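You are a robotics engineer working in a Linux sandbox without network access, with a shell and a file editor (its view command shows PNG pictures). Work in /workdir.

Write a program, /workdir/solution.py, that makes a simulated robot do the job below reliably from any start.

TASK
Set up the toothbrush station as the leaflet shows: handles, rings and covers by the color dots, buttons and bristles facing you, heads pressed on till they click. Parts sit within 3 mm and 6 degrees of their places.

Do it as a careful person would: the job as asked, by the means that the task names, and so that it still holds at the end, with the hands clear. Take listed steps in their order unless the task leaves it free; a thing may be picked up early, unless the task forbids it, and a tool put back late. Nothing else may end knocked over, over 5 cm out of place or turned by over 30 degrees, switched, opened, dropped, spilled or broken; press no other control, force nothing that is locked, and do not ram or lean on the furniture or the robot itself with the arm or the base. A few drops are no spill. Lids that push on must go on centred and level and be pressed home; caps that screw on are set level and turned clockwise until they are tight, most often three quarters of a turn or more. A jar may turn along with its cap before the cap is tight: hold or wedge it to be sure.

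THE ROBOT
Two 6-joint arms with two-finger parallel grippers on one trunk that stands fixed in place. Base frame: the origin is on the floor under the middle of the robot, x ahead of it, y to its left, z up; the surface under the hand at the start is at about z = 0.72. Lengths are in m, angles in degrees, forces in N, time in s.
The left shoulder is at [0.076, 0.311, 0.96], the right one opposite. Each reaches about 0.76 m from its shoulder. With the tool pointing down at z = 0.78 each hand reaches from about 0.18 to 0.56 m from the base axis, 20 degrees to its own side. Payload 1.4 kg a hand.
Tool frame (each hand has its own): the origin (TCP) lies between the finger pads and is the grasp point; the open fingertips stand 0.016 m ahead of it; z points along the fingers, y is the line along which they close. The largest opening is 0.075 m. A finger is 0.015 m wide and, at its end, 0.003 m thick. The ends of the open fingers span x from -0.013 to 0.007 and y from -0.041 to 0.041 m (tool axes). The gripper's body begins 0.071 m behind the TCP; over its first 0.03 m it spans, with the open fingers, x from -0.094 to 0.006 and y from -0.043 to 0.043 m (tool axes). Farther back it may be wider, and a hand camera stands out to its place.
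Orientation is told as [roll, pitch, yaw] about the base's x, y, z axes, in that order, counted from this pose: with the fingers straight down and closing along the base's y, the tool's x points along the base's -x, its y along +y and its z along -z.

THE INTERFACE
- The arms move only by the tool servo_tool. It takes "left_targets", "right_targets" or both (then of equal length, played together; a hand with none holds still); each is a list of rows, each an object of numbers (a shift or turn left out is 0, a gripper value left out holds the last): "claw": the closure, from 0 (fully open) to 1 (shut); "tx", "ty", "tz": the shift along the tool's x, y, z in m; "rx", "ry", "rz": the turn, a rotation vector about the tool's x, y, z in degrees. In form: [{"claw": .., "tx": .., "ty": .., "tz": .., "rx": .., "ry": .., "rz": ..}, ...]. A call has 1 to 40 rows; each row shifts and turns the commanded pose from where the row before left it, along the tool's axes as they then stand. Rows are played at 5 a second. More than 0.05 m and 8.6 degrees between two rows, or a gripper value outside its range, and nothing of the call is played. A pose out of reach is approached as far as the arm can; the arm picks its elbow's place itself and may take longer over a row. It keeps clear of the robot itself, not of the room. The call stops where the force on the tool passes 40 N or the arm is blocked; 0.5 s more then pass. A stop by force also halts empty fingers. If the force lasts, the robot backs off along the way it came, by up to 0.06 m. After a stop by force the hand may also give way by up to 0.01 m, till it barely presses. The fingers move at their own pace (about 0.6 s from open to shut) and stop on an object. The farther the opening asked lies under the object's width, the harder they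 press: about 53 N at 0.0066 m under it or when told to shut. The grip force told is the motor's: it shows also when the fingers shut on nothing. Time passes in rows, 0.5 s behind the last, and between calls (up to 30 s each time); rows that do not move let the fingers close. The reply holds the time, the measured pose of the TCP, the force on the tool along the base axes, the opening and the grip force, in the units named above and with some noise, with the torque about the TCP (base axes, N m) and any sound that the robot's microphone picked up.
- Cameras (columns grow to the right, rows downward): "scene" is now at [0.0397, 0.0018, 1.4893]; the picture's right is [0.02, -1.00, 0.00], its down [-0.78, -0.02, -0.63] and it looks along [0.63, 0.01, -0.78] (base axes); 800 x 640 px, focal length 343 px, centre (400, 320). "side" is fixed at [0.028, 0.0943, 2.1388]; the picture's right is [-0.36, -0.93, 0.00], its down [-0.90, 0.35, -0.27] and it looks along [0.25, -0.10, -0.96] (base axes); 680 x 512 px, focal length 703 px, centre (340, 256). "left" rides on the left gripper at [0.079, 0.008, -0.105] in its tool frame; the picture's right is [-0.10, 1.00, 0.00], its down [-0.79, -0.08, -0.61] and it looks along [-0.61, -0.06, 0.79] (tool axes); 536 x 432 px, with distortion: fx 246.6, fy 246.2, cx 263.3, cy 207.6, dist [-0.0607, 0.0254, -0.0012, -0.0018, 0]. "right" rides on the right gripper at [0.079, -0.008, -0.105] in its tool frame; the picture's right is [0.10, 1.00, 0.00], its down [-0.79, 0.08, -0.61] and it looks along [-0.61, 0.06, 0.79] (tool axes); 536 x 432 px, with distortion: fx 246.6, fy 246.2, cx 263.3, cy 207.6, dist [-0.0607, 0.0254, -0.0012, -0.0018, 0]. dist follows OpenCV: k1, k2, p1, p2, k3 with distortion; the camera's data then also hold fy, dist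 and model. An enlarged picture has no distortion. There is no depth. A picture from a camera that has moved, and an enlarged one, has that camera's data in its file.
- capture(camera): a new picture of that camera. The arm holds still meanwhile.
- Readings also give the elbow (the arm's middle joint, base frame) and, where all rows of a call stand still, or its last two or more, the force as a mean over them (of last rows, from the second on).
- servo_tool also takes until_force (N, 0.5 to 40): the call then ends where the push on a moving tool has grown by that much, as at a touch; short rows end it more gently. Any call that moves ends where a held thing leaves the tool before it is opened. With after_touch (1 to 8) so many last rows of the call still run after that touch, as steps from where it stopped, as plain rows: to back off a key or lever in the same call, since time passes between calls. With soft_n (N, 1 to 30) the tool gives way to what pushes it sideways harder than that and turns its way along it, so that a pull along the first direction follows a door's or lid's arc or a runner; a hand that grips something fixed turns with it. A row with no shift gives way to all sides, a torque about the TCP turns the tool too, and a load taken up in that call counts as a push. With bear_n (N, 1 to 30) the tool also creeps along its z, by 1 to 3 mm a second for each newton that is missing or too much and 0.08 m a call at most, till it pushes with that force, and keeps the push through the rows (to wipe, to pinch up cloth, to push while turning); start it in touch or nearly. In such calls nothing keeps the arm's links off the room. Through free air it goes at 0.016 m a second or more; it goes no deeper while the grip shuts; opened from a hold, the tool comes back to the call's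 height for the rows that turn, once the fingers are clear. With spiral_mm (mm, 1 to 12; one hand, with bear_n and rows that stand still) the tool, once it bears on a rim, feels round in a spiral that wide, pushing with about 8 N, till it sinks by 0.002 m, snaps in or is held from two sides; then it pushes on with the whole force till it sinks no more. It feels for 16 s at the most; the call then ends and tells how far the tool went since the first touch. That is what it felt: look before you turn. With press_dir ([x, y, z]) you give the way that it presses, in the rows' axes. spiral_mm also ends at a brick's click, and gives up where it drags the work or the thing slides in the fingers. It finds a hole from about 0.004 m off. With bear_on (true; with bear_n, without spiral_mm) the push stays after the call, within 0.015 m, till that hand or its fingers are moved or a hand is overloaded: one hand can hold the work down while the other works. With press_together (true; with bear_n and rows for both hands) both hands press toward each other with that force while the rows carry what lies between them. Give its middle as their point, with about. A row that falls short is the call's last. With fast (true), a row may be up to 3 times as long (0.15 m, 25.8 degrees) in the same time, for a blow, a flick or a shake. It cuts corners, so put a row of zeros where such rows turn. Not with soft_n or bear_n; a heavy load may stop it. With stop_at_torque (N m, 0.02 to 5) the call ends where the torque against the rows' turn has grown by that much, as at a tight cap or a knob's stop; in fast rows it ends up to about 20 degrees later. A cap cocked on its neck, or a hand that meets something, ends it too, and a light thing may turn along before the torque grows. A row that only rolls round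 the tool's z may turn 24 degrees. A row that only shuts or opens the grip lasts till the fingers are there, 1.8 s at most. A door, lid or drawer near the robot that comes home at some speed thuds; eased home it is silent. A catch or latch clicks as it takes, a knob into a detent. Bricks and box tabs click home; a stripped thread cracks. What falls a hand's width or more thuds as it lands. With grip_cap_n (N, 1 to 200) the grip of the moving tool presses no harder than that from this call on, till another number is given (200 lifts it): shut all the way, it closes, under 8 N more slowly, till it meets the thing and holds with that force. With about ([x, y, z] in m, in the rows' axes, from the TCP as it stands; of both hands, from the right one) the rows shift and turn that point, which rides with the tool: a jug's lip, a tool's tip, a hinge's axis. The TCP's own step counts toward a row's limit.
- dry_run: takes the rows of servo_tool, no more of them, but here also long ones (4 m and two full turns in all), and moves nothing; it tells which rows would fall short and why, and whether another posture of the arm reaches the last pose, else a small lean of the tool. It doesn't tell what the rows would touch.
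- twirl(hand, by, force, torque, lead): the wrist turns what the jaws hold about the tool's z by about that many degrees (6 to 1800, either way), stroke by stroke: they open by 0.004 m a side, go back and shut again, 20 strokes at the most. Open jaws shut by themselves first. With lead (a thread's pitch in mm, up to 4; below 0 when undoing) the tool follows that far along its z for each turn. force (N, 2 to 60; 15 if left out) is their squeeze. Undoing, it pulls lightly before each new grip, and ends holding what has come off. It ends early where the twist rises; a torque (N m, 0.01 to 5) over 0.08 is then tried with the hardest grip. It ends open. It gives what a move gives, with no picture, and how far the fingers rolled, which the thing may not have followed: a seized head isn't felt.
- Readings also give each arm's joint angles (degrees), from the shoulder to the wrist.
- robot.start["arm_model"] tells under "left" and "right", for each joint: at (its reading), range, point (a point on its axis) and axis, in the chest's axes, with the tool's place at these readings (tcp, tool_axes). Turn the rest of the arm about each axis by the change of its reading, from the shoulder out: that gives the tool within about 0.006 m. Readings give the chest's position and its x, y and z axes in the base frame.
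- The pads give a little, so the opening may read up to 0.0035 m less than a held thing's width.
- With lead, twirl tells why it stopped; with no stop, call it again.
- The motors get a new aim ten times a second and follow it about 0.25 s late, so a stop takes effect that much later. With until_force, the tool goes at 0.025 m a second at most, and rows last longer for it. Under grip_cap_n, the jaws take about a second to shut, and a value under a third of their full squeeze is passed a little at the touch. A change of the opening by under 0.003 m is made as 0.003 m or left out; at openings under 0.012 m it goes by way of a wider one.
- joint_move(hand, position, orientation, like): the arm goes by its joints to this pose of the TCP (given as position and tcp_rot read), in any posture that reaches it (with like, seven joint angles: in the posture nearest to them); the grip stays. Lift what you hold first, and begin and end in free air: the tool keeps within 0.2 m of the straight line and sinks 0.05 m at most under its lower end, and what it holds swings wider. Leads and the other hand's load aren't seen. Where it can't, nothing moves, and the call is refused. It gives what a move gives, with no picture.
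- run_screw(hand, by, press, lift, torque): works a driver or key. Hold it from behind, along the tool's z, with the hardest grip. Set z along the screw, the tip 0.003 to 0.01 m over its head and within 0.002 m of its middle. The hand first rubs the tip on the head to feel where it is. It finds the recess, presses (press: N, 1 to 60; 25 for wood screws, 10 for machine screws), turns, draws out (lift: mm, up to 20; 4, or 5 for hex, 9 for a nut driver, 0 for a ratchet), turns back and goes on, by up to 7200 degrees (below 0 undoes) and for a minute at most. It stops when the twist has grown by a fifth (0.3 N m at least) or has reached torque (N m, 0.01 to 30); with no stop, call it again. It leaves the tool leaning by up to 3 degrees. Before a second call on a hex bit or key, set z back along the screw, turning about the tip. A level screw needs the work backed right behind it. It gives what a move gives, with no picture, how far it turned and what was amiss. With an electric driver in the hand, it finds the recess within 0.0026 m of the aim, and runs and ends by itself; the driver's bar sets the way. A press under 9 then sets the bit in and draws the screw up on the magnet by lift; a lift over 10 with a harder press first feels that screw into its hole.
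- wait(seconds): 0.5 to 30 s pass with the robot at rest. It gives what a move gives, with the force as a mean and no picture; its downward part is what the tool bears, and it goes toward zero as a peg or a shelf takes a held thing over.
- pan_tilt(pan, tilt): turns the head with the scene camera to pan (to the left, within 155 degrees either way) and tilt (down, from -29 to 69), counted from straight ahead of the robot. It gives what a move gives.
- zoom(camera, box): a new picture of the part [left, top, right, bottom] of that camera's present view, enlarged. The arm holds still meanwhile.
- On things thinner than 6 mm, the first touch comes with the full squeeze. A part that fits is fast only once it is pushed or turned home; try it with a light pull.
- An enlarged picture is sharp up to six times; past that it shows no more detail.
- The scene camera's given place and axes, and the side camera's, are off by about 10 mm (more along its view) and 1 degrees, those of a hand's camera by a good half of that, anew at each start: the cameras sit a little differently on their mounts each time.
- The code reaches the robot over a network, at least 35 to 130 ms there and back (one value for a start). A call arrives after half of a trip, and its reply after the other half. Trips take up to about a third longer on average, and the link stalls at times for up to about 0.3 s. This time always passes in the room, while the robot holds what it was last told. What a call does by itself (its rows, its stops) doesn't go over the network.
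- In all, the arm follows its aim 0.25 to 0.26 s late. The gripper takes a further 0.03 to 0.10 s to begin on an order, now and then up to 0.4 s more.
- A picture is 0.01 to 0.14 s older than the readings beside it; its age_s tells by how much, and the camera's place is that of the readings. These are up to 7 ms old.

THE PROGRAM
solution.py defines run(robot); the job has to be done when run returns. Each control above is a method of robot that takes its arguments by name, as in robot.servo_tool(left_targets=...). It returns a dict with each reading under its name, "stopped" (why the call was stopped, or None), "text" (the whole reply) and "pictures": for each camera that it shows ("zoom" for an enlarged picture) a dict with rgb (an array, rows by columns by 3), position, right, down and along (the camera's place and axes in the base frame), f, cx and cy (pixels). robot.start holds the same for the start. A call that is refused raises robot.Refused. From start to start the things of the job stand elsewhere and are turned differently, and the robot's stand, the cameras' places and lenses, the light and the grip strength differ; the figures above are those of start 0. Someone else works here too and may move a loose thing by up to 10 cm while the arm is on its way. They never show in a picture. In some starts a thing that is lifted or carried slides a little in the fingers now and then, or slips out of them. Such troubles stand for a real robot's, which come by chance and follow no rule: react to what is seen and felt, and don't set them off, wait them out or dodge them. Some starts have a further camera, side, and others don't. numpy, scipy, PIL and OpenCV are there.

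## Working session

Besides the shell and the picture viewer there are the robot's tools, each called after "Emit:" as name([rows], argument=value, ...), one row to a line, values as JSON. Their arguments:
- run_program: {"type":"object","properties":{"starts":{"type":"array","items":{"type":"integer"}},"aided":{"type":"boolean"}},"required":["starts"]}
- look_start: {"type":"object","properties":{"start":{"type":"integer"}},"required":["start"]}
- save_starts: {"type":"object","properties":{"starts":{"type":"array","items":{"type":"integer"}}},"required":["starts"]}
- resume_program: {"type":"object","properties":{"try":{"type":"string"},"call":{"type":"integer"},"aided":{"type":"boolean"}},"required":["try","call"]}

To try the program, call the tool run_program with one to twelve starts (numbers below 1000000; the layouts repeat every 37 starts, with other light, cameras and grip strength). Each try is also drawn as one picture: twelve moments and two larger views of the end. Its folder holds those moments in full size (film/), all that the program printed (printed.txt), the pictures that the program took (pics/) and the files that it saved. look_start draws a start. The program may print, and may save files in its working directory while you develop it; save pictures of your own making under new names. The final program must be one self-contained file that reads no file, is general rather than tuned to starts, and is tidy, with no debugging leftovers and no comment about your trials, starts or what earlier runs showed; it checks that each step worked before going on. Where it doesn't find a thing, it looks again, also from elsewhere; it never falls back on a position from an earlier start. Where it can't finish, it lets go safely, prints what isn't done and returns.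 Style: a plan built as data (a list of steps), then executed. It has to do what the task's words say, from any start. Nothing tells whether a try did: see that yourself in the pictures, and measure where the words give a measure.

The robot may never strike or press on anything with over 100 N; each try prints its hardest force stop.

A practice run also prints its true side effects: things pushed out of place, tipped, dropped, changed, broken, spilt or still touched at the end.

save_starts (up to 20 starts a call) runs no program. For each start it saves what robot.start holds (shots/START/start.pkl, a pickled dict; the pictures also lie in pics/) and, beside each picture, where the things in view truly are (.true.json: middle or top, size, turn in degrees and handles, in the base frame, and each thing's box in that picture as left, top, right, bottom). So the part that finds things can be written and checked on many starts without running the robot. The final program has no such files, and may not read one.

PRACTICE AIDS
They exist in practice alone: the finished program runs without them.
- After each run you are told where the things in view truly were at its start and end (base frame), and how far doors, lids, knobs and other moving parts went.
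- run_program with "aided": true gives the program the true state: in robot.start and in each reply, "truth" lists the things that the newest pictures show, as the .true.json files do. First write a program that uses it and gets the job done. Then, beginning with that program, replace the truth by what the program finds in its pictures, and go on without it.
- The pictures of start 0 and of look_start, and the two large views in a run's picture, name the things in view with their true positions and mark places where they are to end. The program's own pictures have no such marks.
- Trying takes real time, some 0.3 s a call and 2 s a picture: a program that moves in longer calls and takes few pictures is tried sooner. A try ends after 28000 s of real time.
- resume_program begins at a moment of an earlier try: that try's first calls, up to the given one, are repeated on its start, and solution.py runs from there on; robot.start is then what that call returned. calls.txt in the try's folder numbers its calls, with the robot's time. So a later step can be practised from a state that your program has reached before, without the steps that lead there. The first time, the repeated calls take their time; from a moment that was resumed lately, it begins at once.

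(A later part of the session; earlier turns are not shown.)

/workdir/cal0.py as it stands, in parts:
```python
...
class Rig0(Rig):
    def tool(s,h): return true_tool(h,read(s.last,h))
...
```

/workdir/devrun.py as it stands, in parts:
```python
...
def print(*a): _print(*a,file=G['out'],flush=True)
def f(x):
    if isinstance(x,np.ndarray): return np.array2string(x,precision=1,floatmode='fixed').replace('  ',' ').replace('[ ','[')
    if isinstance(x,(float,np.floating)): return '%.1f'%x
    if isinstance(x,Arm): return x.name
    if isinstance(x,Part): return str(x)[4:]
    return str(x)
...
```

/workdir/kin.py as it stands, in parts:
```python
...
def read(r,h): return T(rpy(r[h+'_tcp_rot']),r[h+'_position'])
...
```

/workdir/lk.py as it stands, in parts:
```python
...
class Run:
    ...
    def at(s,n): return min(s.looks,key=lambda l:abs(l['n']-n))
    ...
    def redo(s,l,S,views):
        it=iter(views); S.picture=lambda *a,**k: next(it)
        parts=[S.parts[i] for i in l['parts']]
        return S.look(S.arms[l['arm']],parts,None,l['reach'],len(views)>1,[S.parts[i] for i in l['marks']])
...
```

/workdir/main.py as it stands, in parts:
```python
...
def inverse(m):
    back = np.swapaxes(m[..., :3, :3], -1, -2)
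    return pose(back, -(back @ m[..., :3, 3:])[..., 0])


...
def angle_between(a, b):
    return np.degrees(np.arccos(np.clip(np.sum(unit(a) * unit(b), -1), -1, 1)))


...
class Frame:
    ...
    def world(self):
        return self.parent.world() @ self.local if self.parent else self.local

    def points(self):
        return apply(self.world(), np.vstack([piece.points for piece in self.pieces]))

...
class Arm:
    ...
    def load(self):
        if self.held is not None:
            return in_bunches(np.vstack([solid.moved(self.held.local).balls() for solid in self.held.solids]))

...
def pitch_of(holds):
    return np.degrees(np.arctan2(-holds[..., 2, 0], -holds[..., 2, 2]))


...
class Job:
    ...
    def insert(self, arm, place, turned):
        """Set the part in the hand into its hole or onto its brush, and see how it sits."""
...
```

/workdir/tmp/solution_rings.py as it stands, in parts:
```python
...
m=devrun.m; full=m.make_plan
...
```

```bash
cd /workdir; cat > tmp/rg.py <<'EOF'
import sys,re; sys.path.insert(0,"/workdir")
from lk import *
import main as m
m.note=lambda *a:0
for d in sorted(sum([glob.glob(f'/workdir/runs/{p}*') for p in sys.argv[1:]],[])):
    try: t=open(d+'/log.txt').read()
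    except OSError: continue
    R=Run(d.split('/')[-1]); R.d=d; R.looks=pickle.load(open(d+'/looks.pkl','rb')); out=[]
    for n in re.findall(r'(\d+) +\d+s lowered \w+ ring',t):
        l=R.at(int(n)); job,S,views=R.load(l); R.redo(l,S,views); p=S.parts[l['parts'][0]]; a=S.arms[l['arm']]
        tips=min(f.points()[:,2].min() for f in a.fingers)
        out.append('%s p%.0f z%.1f tip%.1f'%(p.colour[0],pitch_of(inverse(p.local)) if 0 else angle_between(a.tool.world()[:3,2],-Z),p.world()[2,3]-106.5,tips-100))
    print(d[-11:],' | '.join(out))
EOF
python tmp/rg.py 030 028_start4 026_start16 026_start50; python lk.py 030_start102 3 500 346 409 409r; cp tmp/a.png tmp/b.png;  python lk.py 030_start14 4 420 339r 362 362r
```

```text
026_start16 g p9 z-1.6 tip3.3 | y p31 z-0.3 tip3.7 | y p30 z-0.2 tip4.0 | y p30 z-0.1 tip4.1 | y p30 z-1.7 tip2.4 | p p9 z-1.4 tip3.6 | b p11 z-2.1 tip3.1
026_start50 g p29 z-2.5 tip0.6 | y p50 z-0.8 tip1.9 | p p30 z-0.6 tip0.7 | b p39 z-2.9 tip1.4
028_start41 y p30 z-4.7 tip0.1 | g p21 z-2.1 tip1.3 | b p29 z-1.2 tip3.6 | p p19 z-3.9 tip0.1
028_start44 g p8 z-5.3 tip-0.1 | y p29 z-3.3 tip1.3 | p p10 z-2.8 tip1.9 | b p20 z-2.9 tip0.5
30_start102 y p52 z0.2 tip2.9 | y p51 z0.4 tip3.1 | y p52 z0.5 tip3.1 | y p53 z0.6 tip3.2 | y p52 z0.9 tip3.4 | g p30 z-2.3 tip-0.8 | p p29 z-3.3 tip0.5 | b p39 z0.2 tip2.7 | b p37 z-0.6 tip2.1
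30_start139 g p31 z-0.1 tip1.4 | g p30 z0.3 tip1.7 | g p31 z-1.0 tip0.5 | y p53 z0.9 tip2.4 | y p52 z-0.2 tip1.6 | b p38 z-2.1 tip0.8 | p p30 z-2.4 tip1.1
030_start14 g p39 z-2.5 tip1.3 | y p20 z-4.0 tip-0.0 | b p23 z0.8 tip0.5 | b p23 z0.3 tip0.1 | b p23 z0.4 tip0.0 | b p24 z0.9 tip0.5 | b p24 z0.2 tip-0.1 | b p24 z1.2 tip0.9 | b p23 z0.1 tip-0.2 | p p40 z-1.1 tip1.5
030_start28 g p30 z-1.5 tip1.8 | y p48 z-0.1 tip3.1 | y p48 z-2.1 tip1.2 | b p38 z-3.1 tip1.0 | p p30 z-2.4 tip1.0
030_start51 g p39 z-2.5 tip0.9 | y p21 z-1.9 tip-0.3 | p p40 z-1.5 tip1.2 | b p18 z-2.3 tip3.0
030_start65 y p51 z0.5 tip2.0 | y p52 z0.7 tip2.7 | g p30 z-2.3 tip2.3 | p p30 z-2.3 tip2.0 | b p39 z-0.3 tip2.3 | b p38 z-0.2 tip2.2 | b p37 z-0.1 tip2.1 | b p37 z-0.9 tip1.4
346 the yellow ring share 1.00 [-0.   0.1 -0.   1.5  0.6 -0. ]
409 the yellow ring share 0.78 [-0.   0.  -0.1 -0.1 -0.1  0. ]
409 the yellow ring share 0.78 [-0.   0.  -0.1 -0.1 -0.1  0. ]
339 the blue ring share 0.83 [  0.1  -0.8   2.7 -12.7   2.3   0. ]
362 the blue ring share 0.90 [-0.   0.   0.  -0.1  0.  -0. ]
362 the blue ring share 0.90 [-0.   0.   0.  -0.1  0.  -0. ]
```

View /workdir/tmp/a.png

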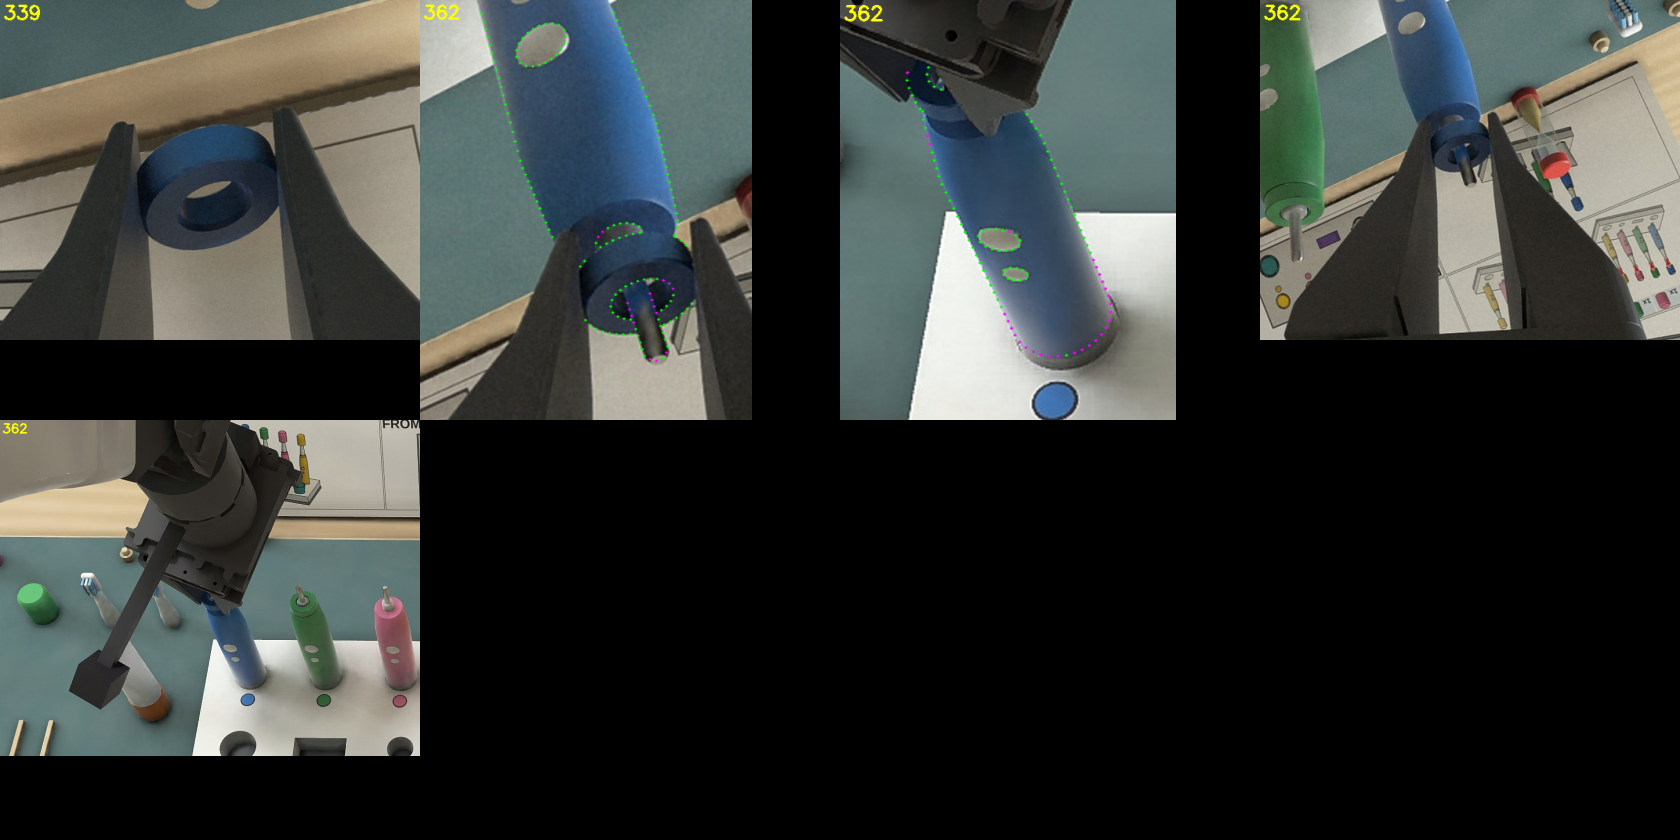

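```bash
cd /workdir && ls && wc -l src/*.py && cat src/80_job.py
```

```text
__pycache__
build.py
cal0.py
dev.py
devrun.py
dv.py
ed.py
final.py
kin.py
lg.py
lk.py
main.py
pics
rec.py
rp.py
runs
shots
sm.py
solution.py
src
start0
tmp
tools.py
vis.py
   162 src/10_geometry.py
   106 src/20_pieces.py
    78 src/25_solids.py
   120 src/30_shapes.py
    96 src/32_kinds.py
    52 src/35_colour.py
   223 src/40_fitting.py
   100 src/45_seeking.py
   276 src/50_arm.py
    87 src/55_routes.py
   360 src/60_scene.py
   259 src/70_grasps.py
   484 src/80_job.py
   116 src/90_plan.py
  2519 total
# ---------------------------------------------------------------- actions

# Poses of the left hand as x, y, z, heading and pitch; the right hand's are mirrored.
STATION_VIEWS = ((-60, 90, 190, -25, 10), (-50, 20, 135, 5, 30), (-20, 130, 150, -55, 20))
SEARCH_VIEWS = ((-40, 300, 190, 10, 10), (110, 330, 200, 0, 25), (60, 460, 190, 45, 15), (90, 170, 240, -50, 20))
PARKED = (256, 480, 1010, 15, 15)
ASTRAY, MOST_ASKEW = 1.4, 4.2
SHUT = 4.0
SNAP_TRAVEL = 7.0
AIM_OFFSETS = (0, 0, 1.5, -1.5, 3, -3, 4.5, -4.5)       # along the line of sight, in units of a part's play
LAST_RESORT_DROP = 25.0
PRESSES = (3, 7, 10, 13, 16, 19, 22, 26, 30, 34)


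def viewpoint(arm, x, y, z, heading, pitch):
    return shift(x, y * arm.side, z) @ aimed(heading * arm.side, pitch)


def within(*tolerances):
    """Weights for settling: the three shifts and the three turns may be off by so much."""
    return np.diag(1 / np.array(tolerances, float))


class Job:
    """The things that the arms can do to the parts.  Each raises Trouble if it doesn't work out."""

    def __init__(self, robot):
        self.scene = Scene(robot)
        self.random = np.random.default_rng(0)
        self.misses = 0

    # Moving.

    def travel(self, arm, tool, solids=None):
        """Go to a pose by a way that keeps clear of everything."""
        goal = arm.joints_for(tool)
        if joint_margin(goal) < 1:
            raise Trouble(f"the {arm.name} arm doesn't reach there")
        solids = solids or self.scene.obstacles(arm, [arm.held])
        gaps = partial(arm.gaps, solids=solids + self.scene.other(arm).solids(), load=arm.load())
        for wanted, rounds in ((28, 4), (18, 4), (10, 8), (5, 12)):
            path = find_route(arm, goal, gaps, wanted, rounds, self.random)
            if path is not None:
                note("travel", arm, wanted, gaps(path).min())
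                arm.follow(paced(path, gaps(path)), free=True)
                arm.relax(stopped=False)
                if abs(goal - arm.joints).max() > ASTRAY:
                    note("astray", goal - arm.joints)
                    arm.follow(np.linspace(arm.joints, goal, 5)[1:])
                return
        raise Trouble(f"the {arm.name} arm finds no clear way")

    @staticmethod
    def glide(arm, tool, speed=7.0):
        """Go to a pose in a straight line."""
        path = tool_line(arm, arm.tool.world(), tool)
        if joint_margin(path[1:]).min() < 0:
            raise Trouble(f"the {arm.name} arm can't go straight there")
        path[0] = arm.joints
        arm.follow(paced(path, np.full(len(path), FAR), speed))

    def withdraw(self, arm):
        """Take the hand out from among things, if that is where it is."""
        way_back, arm.way_back = arm.way_back, None
        if way_back is not None:
            self.glide(arm, way_back)

    def park(self, arm, solids=None):
        tool = self.scene.base @ viewpoint(arm, *PARKED)
        if norm((tool - arm.tool.world())[:3, 3]) > 40:
            self.travel(arm, tool, solids)

    def park_both(self):
        for arm in self.scene.arms:
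            self.park(arm)

    # Finding.

    def prepare(self):
        """Find the station and the parts, and learn where the hands and their cameras truly are."""
        scene = self.scene
        unknown = [box((0, 900), (-700, 700), (0, 860)), box((490, 900), (-400, 400), (0, 1020))]
        for arm in scene.arms:
            arm.relax()
            self.park(arm, [solid.moved(scene.base) for solid in unknown] + arm.trunk())
        if not scene.find_station():
            raise Trouble("the station doesn't show")
        scene.overview()
        if len(scene.seen()) < len(scene.parts):
            scene.overview(TABLE_HALVES)
        scene.stands = [Frame(shift(*part.local[:2, 3], MAT_Z), solids=[part.kind.stand])
                        for part in scene.seen() if part.kind.stand]
        note("parts", scene)
        for arm in scene.arms:
            found = 0
            for view in STATION_VIEWS:
                self.travel(arm, viewpoint(arm, *view))
                if not found:
                    scene.calibrate_camera(arm)
                found += scene.calibrate_arm(arm)
            self.park(arm)
            if not found:
                raise Trouble(f"the {arm.name} camera doesn't show the station")

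    def search(self, part):
        """Look for a part from the head, then with the hands' cameras from nearer by."""
        scene = self.scene
        self.park_both()
        for regions in (MAT_HALVES, TABLE_HALVES):
            scene.overview(regions)
            if part.state != "unseen":
                return
        for arm in scene.arms:
            for view in SEARCH_VIEWS:
                with suppress(Trouble):
                    self.travel(arm, viewpoint(arm, *view))
                    scene.survey([scene.picture(arm.name)], forget=False)
                if part.state != "unseen":
                    return
            self.park(arm)
        raise Trouble(f"{part} doesn't show anywhere")

    def examine(self, part):
        """Look at a part from near by, to see better how it lies."""
        arm, tool = choose_viewpoint(self.scene, part, self.random)
        self.park(self.scene.other(arm))
        self.travel(arm, tool)
        self.scene.reconsider(arm, part, keep=True)

    # Taking.

    def approach(self, part, grasp):
        """Bring the open hand in front of a part, and make sure of the part and of the room around it."""
        scene, arm = self.scene, grasp.arm
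        before = grasp.hold @ shift(z=-standoff(part, grasp.hold) - FIRST_LOOK)
        self.park(scene.other(arm))
        arm.grip(grasp.opening)
        expected = part.world()
        self.travel(arm, expected @ before)
        scene.overview([MAT_HALVES[int(expected[1, 3] < 0)]], forget=False)
        part.doubt((4, 4, 1 + part.touched + part.kind.peg / 2), 0.3)
        share = scene.look(arm, [part], part.points(), 8)
        if share < WELL_SHOWN:
            scene.reconsider(arm, part, keep=share > 0.5)
        if part.state == "unseen":
            raise Trouble(f"{part} isn't where it was")
        if not part.kind.period or part.kind.period == 180:
            spin = heading_of(inverse(part.world()) @ expected)
            part.spin(spin - wrap(spin, part.kind.period) if part.kind.period else spin)
        moved = to_twist(inverse(expected @ grasp.hold) @ part.world() @ grasp.hold)
        if norm(moved[:3]) > 12 or norm(moved[3:]) > 15:
            raise Trouble(f"{part} has moved")
        joints = arm.joints_for(np.array(taking(part.world() @ grasp.hold, standoff(part, grasp.hold))))
        room = arm.gaps(joints, scene.obstacles(arm, part.chain())).min()
        if room < (TIGHT / 2 if grasp.cost < 50 else 2 * TIGHTEST):
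            raise Trouble(f"there is no room to take {part} this way")
        arm.settle(np.eye(4), part.world() @ before, within(2.5, 2, 6, 3, 3, 3), 2)

    def grab(self, part, grasp):
        """Close the hand on a part."""
        scene, arm = self.scene, grasp.arm
        part.missed.append(part.world() @ grasp.hold)
        self.approach(part, grasp)
        arm.way_back = arm.tool.world()
        self.glide(arm, part.world() @ grasp.hold)
        part.doubt((1, 1, 0.2), 0.2)
        hidden = arm.sight(arm.tool.world()[None], scene.obstacles(arm, part.chain()))[0] < 2
        if not scene.look(arm, [part], part.points(), 4) and not hidden:
            part.lose()
            raise Trouble(f"{part} isn't between the fingers")
        arm.settle(np.eye(4), part.world() @ grasp.hold, within(1.6, 1, 0.3 * part.kind.bites[0] - 0.1, 2.5, 2.5, 2.5))
        arm.grip(0, grip_cap_n=part.kind.squeeze)
        arm.rest()
        note("gripped", part, arm.opening, arm.reply[arm.name + "_finger_force"])
        part.touched, self.misses = True, 0
        if arm.opening < SHUT:
            arm.grip(grasp.opening)
            part.lose()
            raise Trouble(f"the fingers shut on nothing instead of {part}")
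        part.attach(arm.tool)
        part.state, part.missed, arm.held = "held", [], part
        centre, axis = Z * grasp.hold[2, 3], part.local[:3, 2]
        centred = shift(*apply(part.local, centre) * (1, 0, 1)) @ swing(axis, axis * (1, 0, 1))
        part.reset(centred @ pose(part.local[:3, :3]) @ shift(*-centre), 0, 0)
        self.loosen(arm, 0, (3, 0, 5))

    def pick(self, part, grasp):
        arm = grasp.arm
        self.grab(part, grasp)
        arm.way_back = shift(z=LIFT) @ arm.tool.world()
        self.withdraw(arm)
        self.watch(arm, part.points(), 1.5)

    @staticmethod
    def loosen(arm, shifts, turns):
        """Doubt how the part sits in the hand: across it, along the pads' closing, and along it.

        The tube's turn shows only at its crimp, which the hand hides; so that stays as it was taken.
        """
        part, across, along = arm.held, arm.tool.world()[:3, 1], arm.held.world()[:3, 2]
        axes = pose(np.c_[unit(np.cross(across, along)), across, along])
        turn_shows = part.kind.period > 0 and part.sort != "tube"
        part.doubt(shifts, np.multiply(turns, (1, 1, turn_shows)), axes, inverse(part.local)[:3, 3] * Z)

    def watch(self, arm, points, slip, place=None):
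        """Look at the part in the hand, which may have slipped so far, and at the place it is over."""
        part, stack = arm.held, place.stack if place else ()
        part.flatten(part.local[1, :3])
        self.loosen(arm, np.multiply(slip, (1, 0.3, 1)), np.multiply(slip, (0.4, 2, 0.7)))
        for host in stack[:1]:
            host.doubt(0.1, (0.2, 0.2, 0.3))
        reach = 3 + 2 * slip
        if arm.opening < SHUT or not self.scene.look(arm, [part, *stack[:1]], points, reach, bool(place), stack[1:]):
            raise Trouble(f"{part} doesn't show in the hand")

    # Putting.

    def hover(self, arm, place, turned):
        """Carry the part in the hand to above a place."""
        part = arm.held
        lifted = shift(z=part.kind.hover)
        self.travel(arm, lifted @ place.pose() @ turned @ inverse(part.local))
        mouth = apply(place.pose(), circle(25, part.kind.gate - 10))
        self.watch(arm, np.vstack([part.points(), mouth]), 2, place if place.manner == "home" else None)
        weights = within(1.5, 1.5, 9, 2, 2, 2 if part.kind.period else 99)
        arm.settle(part.local, lifted @ place.pose() @ turned, weights, 3)

    def line_up(self, arm, place, turned, gap=4.5):
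        """Bring the part to where a turn of the shoulder alone takes it into the mouth of its place."""
        part, play = arm.held, arm.held.kind.play
        for attempt in range(6):
            gate = place.pose() @ turned @ shift(z=part.kind.gate)
            arc = arm.motions(part.local)[:3, 1]
            skew = arc[:2] / arc[2]
            goal = gate @ shift(*skew * gap, gap)
            weights = within(play, play, 3.5, 2, 2, 1.4 if part.kind.period else 99)
            weights[:2, 2] = -skew / play
            errors = weights @ to_twist(inverse(goal) @ part.world())
            if attempt == 5:
                return norm(errors) < 3
            if not attempt or norm(errors) > 12:
                self.glide(arm, goal @ inverse(part.local), 5)
                arm.relax(stopped=False)
            if not arm.settle(part.local, goal, weights) and attempt and norm(errors) < 3:
                return True
            self.watch(arm, apply(gate, corners((-22, 22), (-22, 22), (-10, 28))), 0.2, place)

    def enter(self, arm, place, turned):
        """Lower the part a little, and see whether it goes into the mouth or stops on the rim."""
        part = arm.held
        gate = place.pose() @ turned @ shift(z=part.kind.gate)
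        note("lined up", part, to_twist(inverse(gate) @ part.world()))
        for depth in (3, 5):
            arm.sink(part.local, gate[2, 3] - depth)
            with suppress(*[Trouble] * (part.sort == "ring")):
                self.watch(arm, apply(gate, corners((-22, 22), (-22, 22), (-10, 40))), 0.8, place)
            note("lowered", part, to_twist(inverse(gate) @ part.world()))
            sunk = gate[2, 3] - part.world()[2, 3]
            if part.sort == "ring" or not 1 < sunk < 2.2:
                break
        return sunk > (0.5 if part.sort == "ring" else 2.2)

    @staticmethod
    def sighted(arm, gate):
        """The foot of the part in the hand, and the direction from there to the camera, in a gate's frame."""
        foot, eye = ((inverse(gate) @ frame.world())[:3, 3] for frame in (arm.held, arm.camera))
        return foot, unit(eye - foot)

    def allow_for_rim(self, arm, place, turned):
        """A part that rests on the rim but seems to be over it is misjudged along the line of sight: aim off."""
        foot, sight = self.sighted(arm, place.pose() @ turned @ shift(z=arm.held.kind.gate))
        return turned @ shift(*sight * sight[2] / (sight[2] ** 2 + 0.05) * foot[2] * (0 < foot[2] < 4))

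    def aim_off(self, arm, place, turned, offset):
        """A pose for another try: nearer to the camera or farther, where it judges worst, and a little aside."""
        toward = unit(self.sighted(arm, place.pose() @ turned)[1] * (1, 1, 0))
        aside = np.cross(Z, toward) * self.random.uniform(-0.7, 0.7) * bool(offset)
        return turned @ shift(*(offset * toward + aside) * arm.held.kind.play)

    def seat(self, arm, place, turned):
        """Take the part all the way down; False if it sticks on the way.  A ring is left to drop."""
        part = arm.held
        target = place.pose() @ turned @ shift(z=SNAP_TRAVEL * (part.sort == "head"))
        if part.sort == "ring":
            return True
        with suppress(Trouble):
            self.glide(arm, shift(*(target - part.world())[:3, 3]) @ arm.tool.world(), 4)
            if part.sort == "cover":
                arm.settle(part.local, target, within(1, 1, 2, 3, 3, 99), 3)
        note("seated", part, to_twist(inverse(target) @ part.world()), arm.reply[arm.name + "_contact_force"])
        if part.world()[2, 3] - target[2, 3] > 7:
            self.glide(arm, place.pose() @ turned @ shift(z=part.kind.gate + 8) @ inverse(part.local), 5)
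            self.watch(arm, part.points(), 3, place)
            return False
        if part.sort == "head" and abs(heading_of(turned)) < 7 and can_press(inverse(part.local)):
            self.press(arm, arm.joints_for(target @ inverse(part.local)))
        return True

    def insert(self, arm, place, turned):
        """Set the part in the hand into its hole or onto its brush, and see how it sits."""
        part = arm.held
        self.hover(arm, place, turned)
        arm.way_back, arm.sounds = arm.tool.world(), []
        allowed = turned
        for offset in AIM_OFFSETS:
            aim = self.aim_off(arm, place, allowed, offset)
            note("aim", part, offset, to_twist(inverse(turned) @ aim), self.sighted(arm, place.pose() @ turned)[1] * 10)
            if self.line_up(arm, place, aim):
                if not self.enter(arm, place, aim):
                    allowed = self.allow_for_rim(arm, place, turned)
                elif self.seat(arm, place, aim):
                    break
        else:
            raise Trouble(f"{part} doesn't go in")
        self.let_go(arm)
        self.inspect(arm, part, place)

    @staticmethod
    def press(arm, posture):
        """Push the part in the hand along its axis, harder and harder till it clicks."""
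        for force in PRESSES:
            if any("snap" in sound for sound in arm.sounds):
                break
            arm.play(np.linspace(arm.commanded(), arm.pushing(posture, arm.held.local, force), 4)[1:])
            note("press", force, arm.reply[arm.name + "_contact_force"], arm.held.world()[:3, 3], arm.sounds[-1])
        arm.play(np.linspace(arm.commanded(), arm.neutral(arm.joints), 5)[1:])

    def lay_down(self, arm, place, turned):
        """Stand or lay the part in the hand on the table."""
        part, target = arm.held, place.pose() @ turned
        with suppress(Trouble):
            self.hover(arm, place, turned)
        self.travel(arm, shift(z=14) @ target @ inverse(part.local))
        with suppress(Trouble):
            self.glide(arm, shift(z=5) @ target @ inverse(part.local), 5)
            arm.sink(part.local, target[2, 3] - 2)
        self.let_go(arm)
        part.reluctance[arm.side] += DETOUR / 3
        part.reset(shift(*(part.local - target)[:2, 3]) @ target, (3, 3, 0.5), (0.7, 0.7, 3))
        if not self.scene.look(arm, [part], part.points(), 8):
            part.lose()

    def let_go(self, arm):
        part = arm.held
        arm.rest()
        arm.grip(min(WIDEST, arm.opening + SPARE_OPENING - 3))
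        arm.way_back = arm.tool.world() @ shift(z=-standoff(part, inverse(part.local)))
        part.flatten()
        part.attach(None)
        part.state, arm.held = "loose", None
        arm.rest()
        self.withdraw(arm)

    def inspect(self, arm, part, place):
        """See whether a part that was just let go sits as it should, and if so, count it as placed."""
        kind, clicked = part.kind, any("snap" in sound for sound in arm.sounds)
        part.attach(place.host())
        seated = place.local @ turn(Z, heading_of(inverse(place.local) @ part.local))
        part.reset(seated, (1, 1, 3), (1.5, 1.5, 4 * bool(kind.period)))
        shown = self.scene.look(arm, [part, *place.stack[:1]], part.points(), 5, True, place.stack[1:])
        note("placed", part, to_twist(inverse(place.local) @ part.local))
        if clicked if part.sort == "head" else shown and place.takes(part):
            part.state = "placed"
            part.reset(place.local @ turn(Z, heading_of(inverse(place.local) @ part.local)), 0.3, 0.7)
            if part.sort == "head":
                part.attach(None)       # The handle may have turned under it, which shows only from the front.
        elif not shown:
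            part.lose()
            raise Trouble(f"{part} doesn't show in its place")

    # Whole moves.

    def take(self, part, home, waiting=()):
        """Pick up a part, for its home or else for a spot aside; or first, what is in its way."""
        scene, places = self.scene, [home] if home else []
        grasp = choose_grasp(scene, part, places)
        if grasp.cost > DETOUR:
            places += spots_for(scene, part)
            grasp = choose_grasp(scene, part, places)
        blocker = find_blocker(scene, part, places, grasp, waiting) if len(waiting) < 2 else None
        note("grasp", part, grasp, blocker)
        if blocker:
            self.take(blocker, None, (*waiting, part))
        elif np.isfinite(grasp.cost):
            self.pick(part, grasp)
        else:
            self.examine(part)
            raise Trouble(f"there is no way to take {part} as it seems to lie")

    def put(self, arm, home=None):
        """Put the part in the hand in its home, or aside if it has none or doesn't get there.

        If the hand can't reach down to the table as it holds the part, it lets go a little above it.
        """
        part, homes, spots = arm.held, [home] if home else [], spots_for(self.scene, arm.held)
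        raised = [replace(spot, local=shift(z=LAST_RESORT_DROP) @ spot.local) for spot in spots]
        for places in filter(None, (spots + homes * (self.misses < 2), homes * (self.misses < 4), raised)):
            cost, place, turned = choose_put(self.scene, arm, places, home)
            note("put", part, cost, place.manner, place.pose()[:3, 3], heading_of(turned))
            if np.isfinite(cost):
                break
        else:
            raise Trouble(f"{part} can't be put anywhere as it is held")
        if place is home and place.stack and part.kind.period:
            turned = turned @ turn(Z, -np.clip(heading_of(place.pose()) / 2, -3, 3))
        self.misses += 1
        (self.insert if place.manner == "home" else self.lay_down)(arm, place, turned)

    def advance(self, part, home):
        """One move toward having a part in its home, or aside if none is given; True if that part was moved."""
        scene = self.scene
        if not scene.holder():
            if part.state == "unseen" or scene.overview():
                self.search(part)
            self.take(part, home)
        arm = scene.holder()
        wanted = arm.held is part
        self.put(arm, home if wanted else None)
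        return wanted

    def brush(self, handle):
        """A handle, and its head if that is on it."""
        return [part for part in self.scene.parts
                if part.colour == handle.colour and part.kind.period and part.state == "placed"]

    def askew(self, handle):
        """The worst heading in a brush, and the turn that makes that least."""
        headings = [heading_of(part.world()) for part in self.brush(handle)]
        return max(map(abs, headings)), -(max(headings) + min(headings)) / 2

    def straighten(self, handle):
        """Turn a handle in its hole, with all that is on it, till the brush faces the robot."""
        grasp, home = choose_grasp(self.scene, handle, [handle.home]), handle.home.local
        note("grasp", handle, grasp, None)
        if not np.isfinite(grasp.cost):
            raise Trouble(f"there is no way to turn {handle}")
        arm, heading = grasp.arm, heading_of(handle.local) + self.askew(handle)[1]
        try:
            self.grab(handle, grasp)
            self.glide(arm, handle.world() @ turn(Z, heading - heading_of(handle.world())) @ inverse(handle.local), 3)
            arm.settle(handle.local, home @ turn(Z, heading), within(3, 3, 4, 3, 3, 1), 3)
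        finally:
            if arm.held:
                self.let_go(arm)
            handle.state = "placed"
            handle.reset(home @ turn(Z, np.clip(heading_of(handle.local), -15, 15)), 0.3, 0.7)

    def review(self, part):
        """See from the head whether a placed part sits as it should; if not, it is to be done again.

        A handle can't have left its hole, but it may have turned.  Returns whether all is well.
        """
        scene, before = self.scene, part.local
        if part.sort == "handle":
            part.doubt(0.3, (0.5, 0.5, 5))
        else:
            part.doubt((1.5, 1.5, 1), (4, 4, 5 * bool(part.kind.period)), about=Z * part.kind.height / 2)
        share, _ = fit([scene.picture("scene", part.points())], [part], [part], scene.bodies(), 5)[part]
        note("review", part, share * 100, to_twist(inverse(part.home.local) @ part.local))
        if part.sort == "handle":
            part.reset(part.home.local @ turn(Z, heading_of(part.local if share > 0.4 else before)), 0.3, 0.7)
            for head in self.brush(part)[1:]:
                head.attach(part)
            worst, cure = self.askew(part)
            note("askew", part, worst, cure)
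            return worst < MOST_ASKEW or abs(cure) < 1.5
        if share < 0.3:
            part.lose()
        elif not part.home.takes(part, 1.0):
            part.state = "loose"
        return part.state == "placed"

    def recover(self):
        """After trouble: notice if a part has left the hand, and take the hands clear."""
        for arm in self.scene.arms:
            with suppress(Trouble):
                if arm.held:
                    arm.rest()
                if arm.held and arm.opening < SHUT:
                    arm.held.lose()
                    arm.held = None
                self.withdraw(arm)
```

```bash
cd /workdir && cat src/70_grasps.py
```

```text
# ---------------------------------------------------------------- choosing grasps

PITCHES = np.r_[-170:50:10, 50:90:5, 90:181:10]
AROUND = np.arange(0, 360, 15)
FINGERTIP = FINGER[0, 0]
SPARE_OPENING = 14.0
LIFT, FIRST_LOOK = 36.0, 10.0
TIGHT, TIGHTEST = 2.0, -2.0
DETOUR = 14.0           # the cost of putting something down and taking it again
STEEPEST_PRESS = 36.0
SPOTS = [(x, y * side) for y in (462, 540) for x in (0, -75, 75) for side in (1, -1)]


def beyond(value, scale):
    """A cost that sets in softly where a value turns positive."""
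    return (np.maximum(value, 0) / scale) ** 2


@dataclass
class Place:
    """Where a part can be put: its "home" in a hole or on a stack of parts, or aside on the table."""

    local: np.ndarray
    stack: tuple = ()
    manner: str = "home"        # else "upright" or "lying"
    crowding: float = 0.0

    def host(self):
        return self.stack[0] if self.stack else None

    def pose(self):
        return self.host().world() @ self.local if self.stack else self.local

    def frames(self, kind):
        """The ways to turn a part there."""
        if self.manner != "lying":
            return self.pose() @ turn(Z, AROUND)
        lying = turn(Z, AROUND - AROUND % 30) @ turn(Y, 90) @ turn(Z, 12 * AROUND)
        return shift(z=kind.solids[0].half[0]) @ self.pose() @ lying @ shift(z=-kind.height / 2)

    def detours(self, part, sides):
        """The cost of what is left to do, for each side that the part is held from and each frame."""
        if self.manner == "lying":
            return 2 * DETOUR + self.crowding + abs(wrap(AROUND)) / 15 + np.zeros((len(sides), 1))
        off = abs(wrap(AROUND - sides[:, None], part.kind.period or 15))
        if self.manner == "upright":
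            return np.full(off.shape, DETOUR + self.crowding + 12 * (part.sort == "head"))
        return np.where(off < 1, 0, np.inf if part.sort == "floss" else DETOUR + off / 20)

    def takes(self, part, lenience=0.0):
        """Whether a part, as last seen, sits here as it should."""
        off = inverse(self.pose()) @ part.world()
        askew = abs(wrap(heading_of(off), part.kind.period)) if part.kind.period else 0
        return (norm(off[:2, 3]) < 2.5 + lenience and abs(off[2, 3]) < 2.5 + lenience
                and angle_between(off[:3, 2], Z) < 4.5 + lenience and askew < 3 + 1.5 * lenience)


@dataclass
class Grasp:
    arm: Arm
    hold: np.ndarray        # the tool's pose in the part's frame
    opening: float
    cost: float
    tools: np.ndarray       # poses that the hand goes through, taking the part and putting it


def spots_for(scene, part):
    """Free places on the table."""
    others = [solid for thing in scene.seen() if thing.state != "held" for solid in thing.placed_solids()]
    places = []
    for x, y in SPOTS:
        room = min(solid.distance(np.array([x, y, MAT_Z])) for solid in others + scene.table.solids[1:])
        for manner in ("upright", "lying")[:1 + (part.sort != "ring")] * int(room > 45):
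            places.append(Place(shift(x, y, TABLE_Z), (), manner,
                                1 + beyond(130 - room, 40) + part.reluctance[np.sign(y)]))
    return places


def standoff(part, holds):
    """How far back along the fingers the hand is clear of the part."""
    balls = np.vstack([solid.balls() for solid in part.solids])
    x, _, z = np.moveaxis(apply(inverse(holds), balls[:, :3]), -1, 0)
    return FINGERTIP + 8 - ((z - balls[:, 3]) * (abs(x + 8) < 22 + balls[:, 3])).min(-1)


def manners_for(part, arm):
    """Tool poses on a part from one side, their costs for each side, and the opening for each side."""
    kind = part.kind
    pitch, height, bite = np.array(list(product(PITCHES, kind.holds, kind.bites)), float).T
    manners = shift(z=height) @ aimed(0, pitch) @ shift(x=3, z=bite - FINGERTIP)
    costs = 0.06 * abs(height - kind.holds[0]) + 0.4 * (kind.bites[0] - bite)
    costs[clearance([(manners, arm.link_bunches[6])], kind.solids) < 5] = np.inf
    costs = costs[:, None] + np.where(AROUND % kind.flats == 0, 0, np.inf)
    if part.sort == "handle":
        costs[np.outer((BUTTONS[0] < height) & (height < BUTTONS[1]), abs(wrap(AROUND, 180)) > 45)] = np.inf
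    widths = np.ptp(turn(Z, AROUND)[:, :3, 1] @ np.vstack([piece.points for piece in part.pieces]).T, axis=1)
    return manners, costs, widths + SPARE_OPENING


def pitch_of(holds):
    return np.degrees(np.arctan2(-holds[..., 2, 0], -holds[..., 2, 2]))


def can_press(holds):
    return angle_between(holds[..., :3, 2], -Z) < STEEPEST_PRESS


def setting_costs(arm, part, holds):
    """How badly each hold suits setting the part in: its foot has to show, and a head be pressed."""
    eye, foot = (holds @ arm.camera.local)[..., :3, 3], inverse(holds @ arm.camera.local)[..., :3, 3]
    costs = (((pitch_of(holds) - part.kind.pitch) / 25) ** 2).clip(0, 6)
    costs += beyond(angle_between(foot, Z) - 28, 5) + beyond(35 - angle_between(eye, Z), 4)
    return costs + DETOUR * (part.sort == "head") * ~can_press(holds)


def posture_costs(arm, tools):
    joints = arm.joints_for(tools)
    margin = joint_margin(joints)
    costs = beyond(22 - margin, 9) + beyond(62 - joints[..., 2], 6) + (joints[..., 4:] - (90, 0)) ** 2 @ (1e-4, 1e-4)
    return joints, np.where(margin > 4, costs, np.inf)


def taking(tools, backs):
    """Poses that the hand passes to take a part: at it, coming in, and having lifted it."""
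    return [tools, tools @ shift(z=-0.5 * backs), tools @ shift(z=-backs - FIRST_LOOK), shift(z=LIFT) @ tools]


def putting(kind, tools, backs):
    return [tools, tools @ shift(z=-0.5 * backs), tools @ shift(z=-backs), shift(z=kind.hover) @ tools]


def passage_costs(arm, passage, openings, obstacles, costs):
    """Adds to the costs what it costs to have the hand at the poses of each passage."""
    costs = costs + np.where(passage[0][..., 2, 2] < 0.3, 0.0, np.inf)
    open_ = np.isfinite(costs)
    openings = np.broadcast_to(openings, costs.shape)[open_]
    postures, own = zip(*(posture_costs(arm, tools[open_]) for tools in passage))
    own = own[0] + 0.2 * sum(own[1:])
    for joints in postures:
        live = np.isfinite(own)
        if live.any():
            gaps = arm.gaps(joints[live], obstacles, openings[live])
            nearness = (12 / np.maximum(gaps, TIGHT)) ** 2 + 20 * (TIGHT - gaps).clip(0)
            own[live] += np.where(gaps > TIGHTEST, nearness, np.inf)
    costs[open_] += own
    return costs


def doubt_costs(arm, part, tools, obstacles):
    """The cost of taking a part where the camera can't see it, or in a way that has failed."""
    costs = 4.0 * (arm.sight(tools, obstacles) < 0)
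    for missed in part.missed:
        apart = angle_between(tools[:, :3, 0], missed[:3, 0]) + angle_between(tools[:, :3, 2], missed[:3, 2])
        costs += 2.5 * (apart < 25)
    return costs


def choose_grasp(scene, part, places, ignored=(), added=()):
    """The best way to take a part for one of the places, as if some parts were gone or solids added."""
    best = Grasp(None, None, 0, np.inf, None)
    for arm in scene.arms if places else ():
        manners, costs, openings = manners_for(part, arm)
        holds, backs = turn(Z, AROUND) @ manners[:, None], standoff(part, manners)[:, None]
        obstacles = [*scene.obstacles(arm, [*part.chain(), *ignored]), *added]
        tools = part.world() @ holds
        picking = passage_costs(arm, taking(tools, backs), openings, obstacles, costs)
        picking[np.isfinite(picking)] += doubt_costs(arm, part, tools[np.isfinite(picking)], obstacles)
        for place in places:
            before = picking[:, :, None] + place.detours(part, AROUND)
            if place.manner == "home":
                before += setting_costs(arm, part, manners)[:, None, None]
            sides, costs = before.argmin(1), before.min(1)
            tools = place.frames(part.kind) @ manners[:, None]
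            costs = passage_costs(arm, putting(part.kind, tools, backs), openings[sides],
                                  scene.obstacles(arm, [part, *place.stack, *ignored]),
                                  np.where(costs < best.cost, costs, np.inf))
            manner, frame = np.unravel_index(np.argmin(costs), costs.shape)
            if costs[manner, frame] < best.cost:
                side, back = sides[manner, frame], backs[manner, 0]
                hold = holds[manner, side]
                passed = taking(part.world() @ hold, back) + putting(part.kind, tools[manner, frame], back)
                best = Grasp(arm, hold, openings[side], costs[manner, frame], np.array(passed))
    return best


def choose_put(scene, arm, places, home):
    """The best place for the part in the hand, and the part's pose relative to that place.

    Of spots aside, that one is best from where the part gets to its home most easily.
    """
    part, options = arm.held, []
    hold = inverse(part.local)
    side = np.degrees(np.arctan2(-hold[0, 1], hold[1, 1]))
    for place in places:
        poses = place.frames(part.kind) @ turn(Z, -side * (place.manner == "lying"))
        costs = place.detours(part, np.zeros(1))[0] + (place.manner == "home") * setting_costs(arm, part, hold)
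        costs = passage_costs(arm, putting(part.kind, poses @ hold, standoff(part, hold)), arm.opening + SPARE_OPENING,
                              scene.obstacles(arm, [part, *place.stack]), costs)
        options.append((costs.min(), place, inverse(place.pose()) @ poses[np.argmin(costs)]))
    options.sort(key=lambda option: option[0])
    if home is None or options[0][1] is home or not np.isfinite(options[0][0]):
        return options[0]

    def with_sequel(option):
        cost, place, turned = option
        there = Part(part.sort, part.colour)
        there.local = place.pose() @ turned
        return cost + min(choose_grasp(scene, there, [home], [part]).cost, 2 * DETOUR)
    return min([option for option in options if option[1] is not home][:5], key=with_sequel)


def choose_viewpoint(scene, part, random):
    """An arm, and a pose from which its camera sees a part from near by; partly left to chance."""
    options = []
    for arm in scene.arms:
        tools = shift(*part.middle()) @ aimed(*corners(AROUND, (-20, 10, 40), (0,)).T[:2]) @ shift(z=-90)
        costs = passage_costs(arm, [tools], arm.opening, scene.obstacles(arm), random.uniform(0, 3, len(tools)))
        options.append((costs.min(), arm, tools[np.argmin(costs)]))
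    cost, arm, tool = min(options, key=lambda option: option[0])
    if not np.isfinite(cost):
        raise Trouble(f"{part} is out of reach")
    return arm, tool


def find_blocker(scene, part, places, grasp, spared):
    """A loose part that had better be moved out of the way first, if there is one."""
    movable = [other for other in scene.parts if other.movable() and other is not part and other not in spared]
    if grasp.cost < DETOUR or not movable:
        return None
    freed = choose_grasp(scene, part, places, movable)
    if freed.cost + DETOUR * 0.6 >= grasp.cost:
        return None
    joints = freed.arm.joints_for(freed.tools)
    return min(movable, key=lambda other: freed.arm.gaps(joints, other.placed_solids(), freed.opening).min())


def cost_behind_brushes(scene, part, home, ignored=()):
    """What it will cost to bring a part to its home once the brushes stand."""
    top = KINDS["cover"].seat + KINDS["cover"].height - HOLE_DEPTH
    brushes = [rod(13, 0, top).moved(shift(BRUSH_ROW, y)) for y in BRUSH_PLACES]
    gone = [other for other in scene.parts if other.sort in BRUSH_ORDER]
    return choose_grasp(scene, part, [home], [*gone, *ignored], brushes).cost


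def would_be_hemmed_in(scene, part):
    near_station = part.state == "loose" and abs(part.middle()[1]) < 200
    return near_station and cost_behind_brushes(scene, part, part.home) > DETOUR


def rate_sides(scene, part):
    """Note how much harder than usual a part gets to its home from either side of the table."""
    for x, y in SPOTS[:2]:
        there, costs = Part(part.sort), []
        for heading in (0, 90)[:1 + bool(part.kind.period)]:
            there.local = shift(x, y, TABLE_Z) @ turn(Z, heading)
            costs.append(cost_behind_brushes(scene, there, part.home, scene.parts))
        part.reluctance[np.sign(y)] = np.clip(min(costs) - DETOUR / 2, 0, 2 * DETOUR)
```

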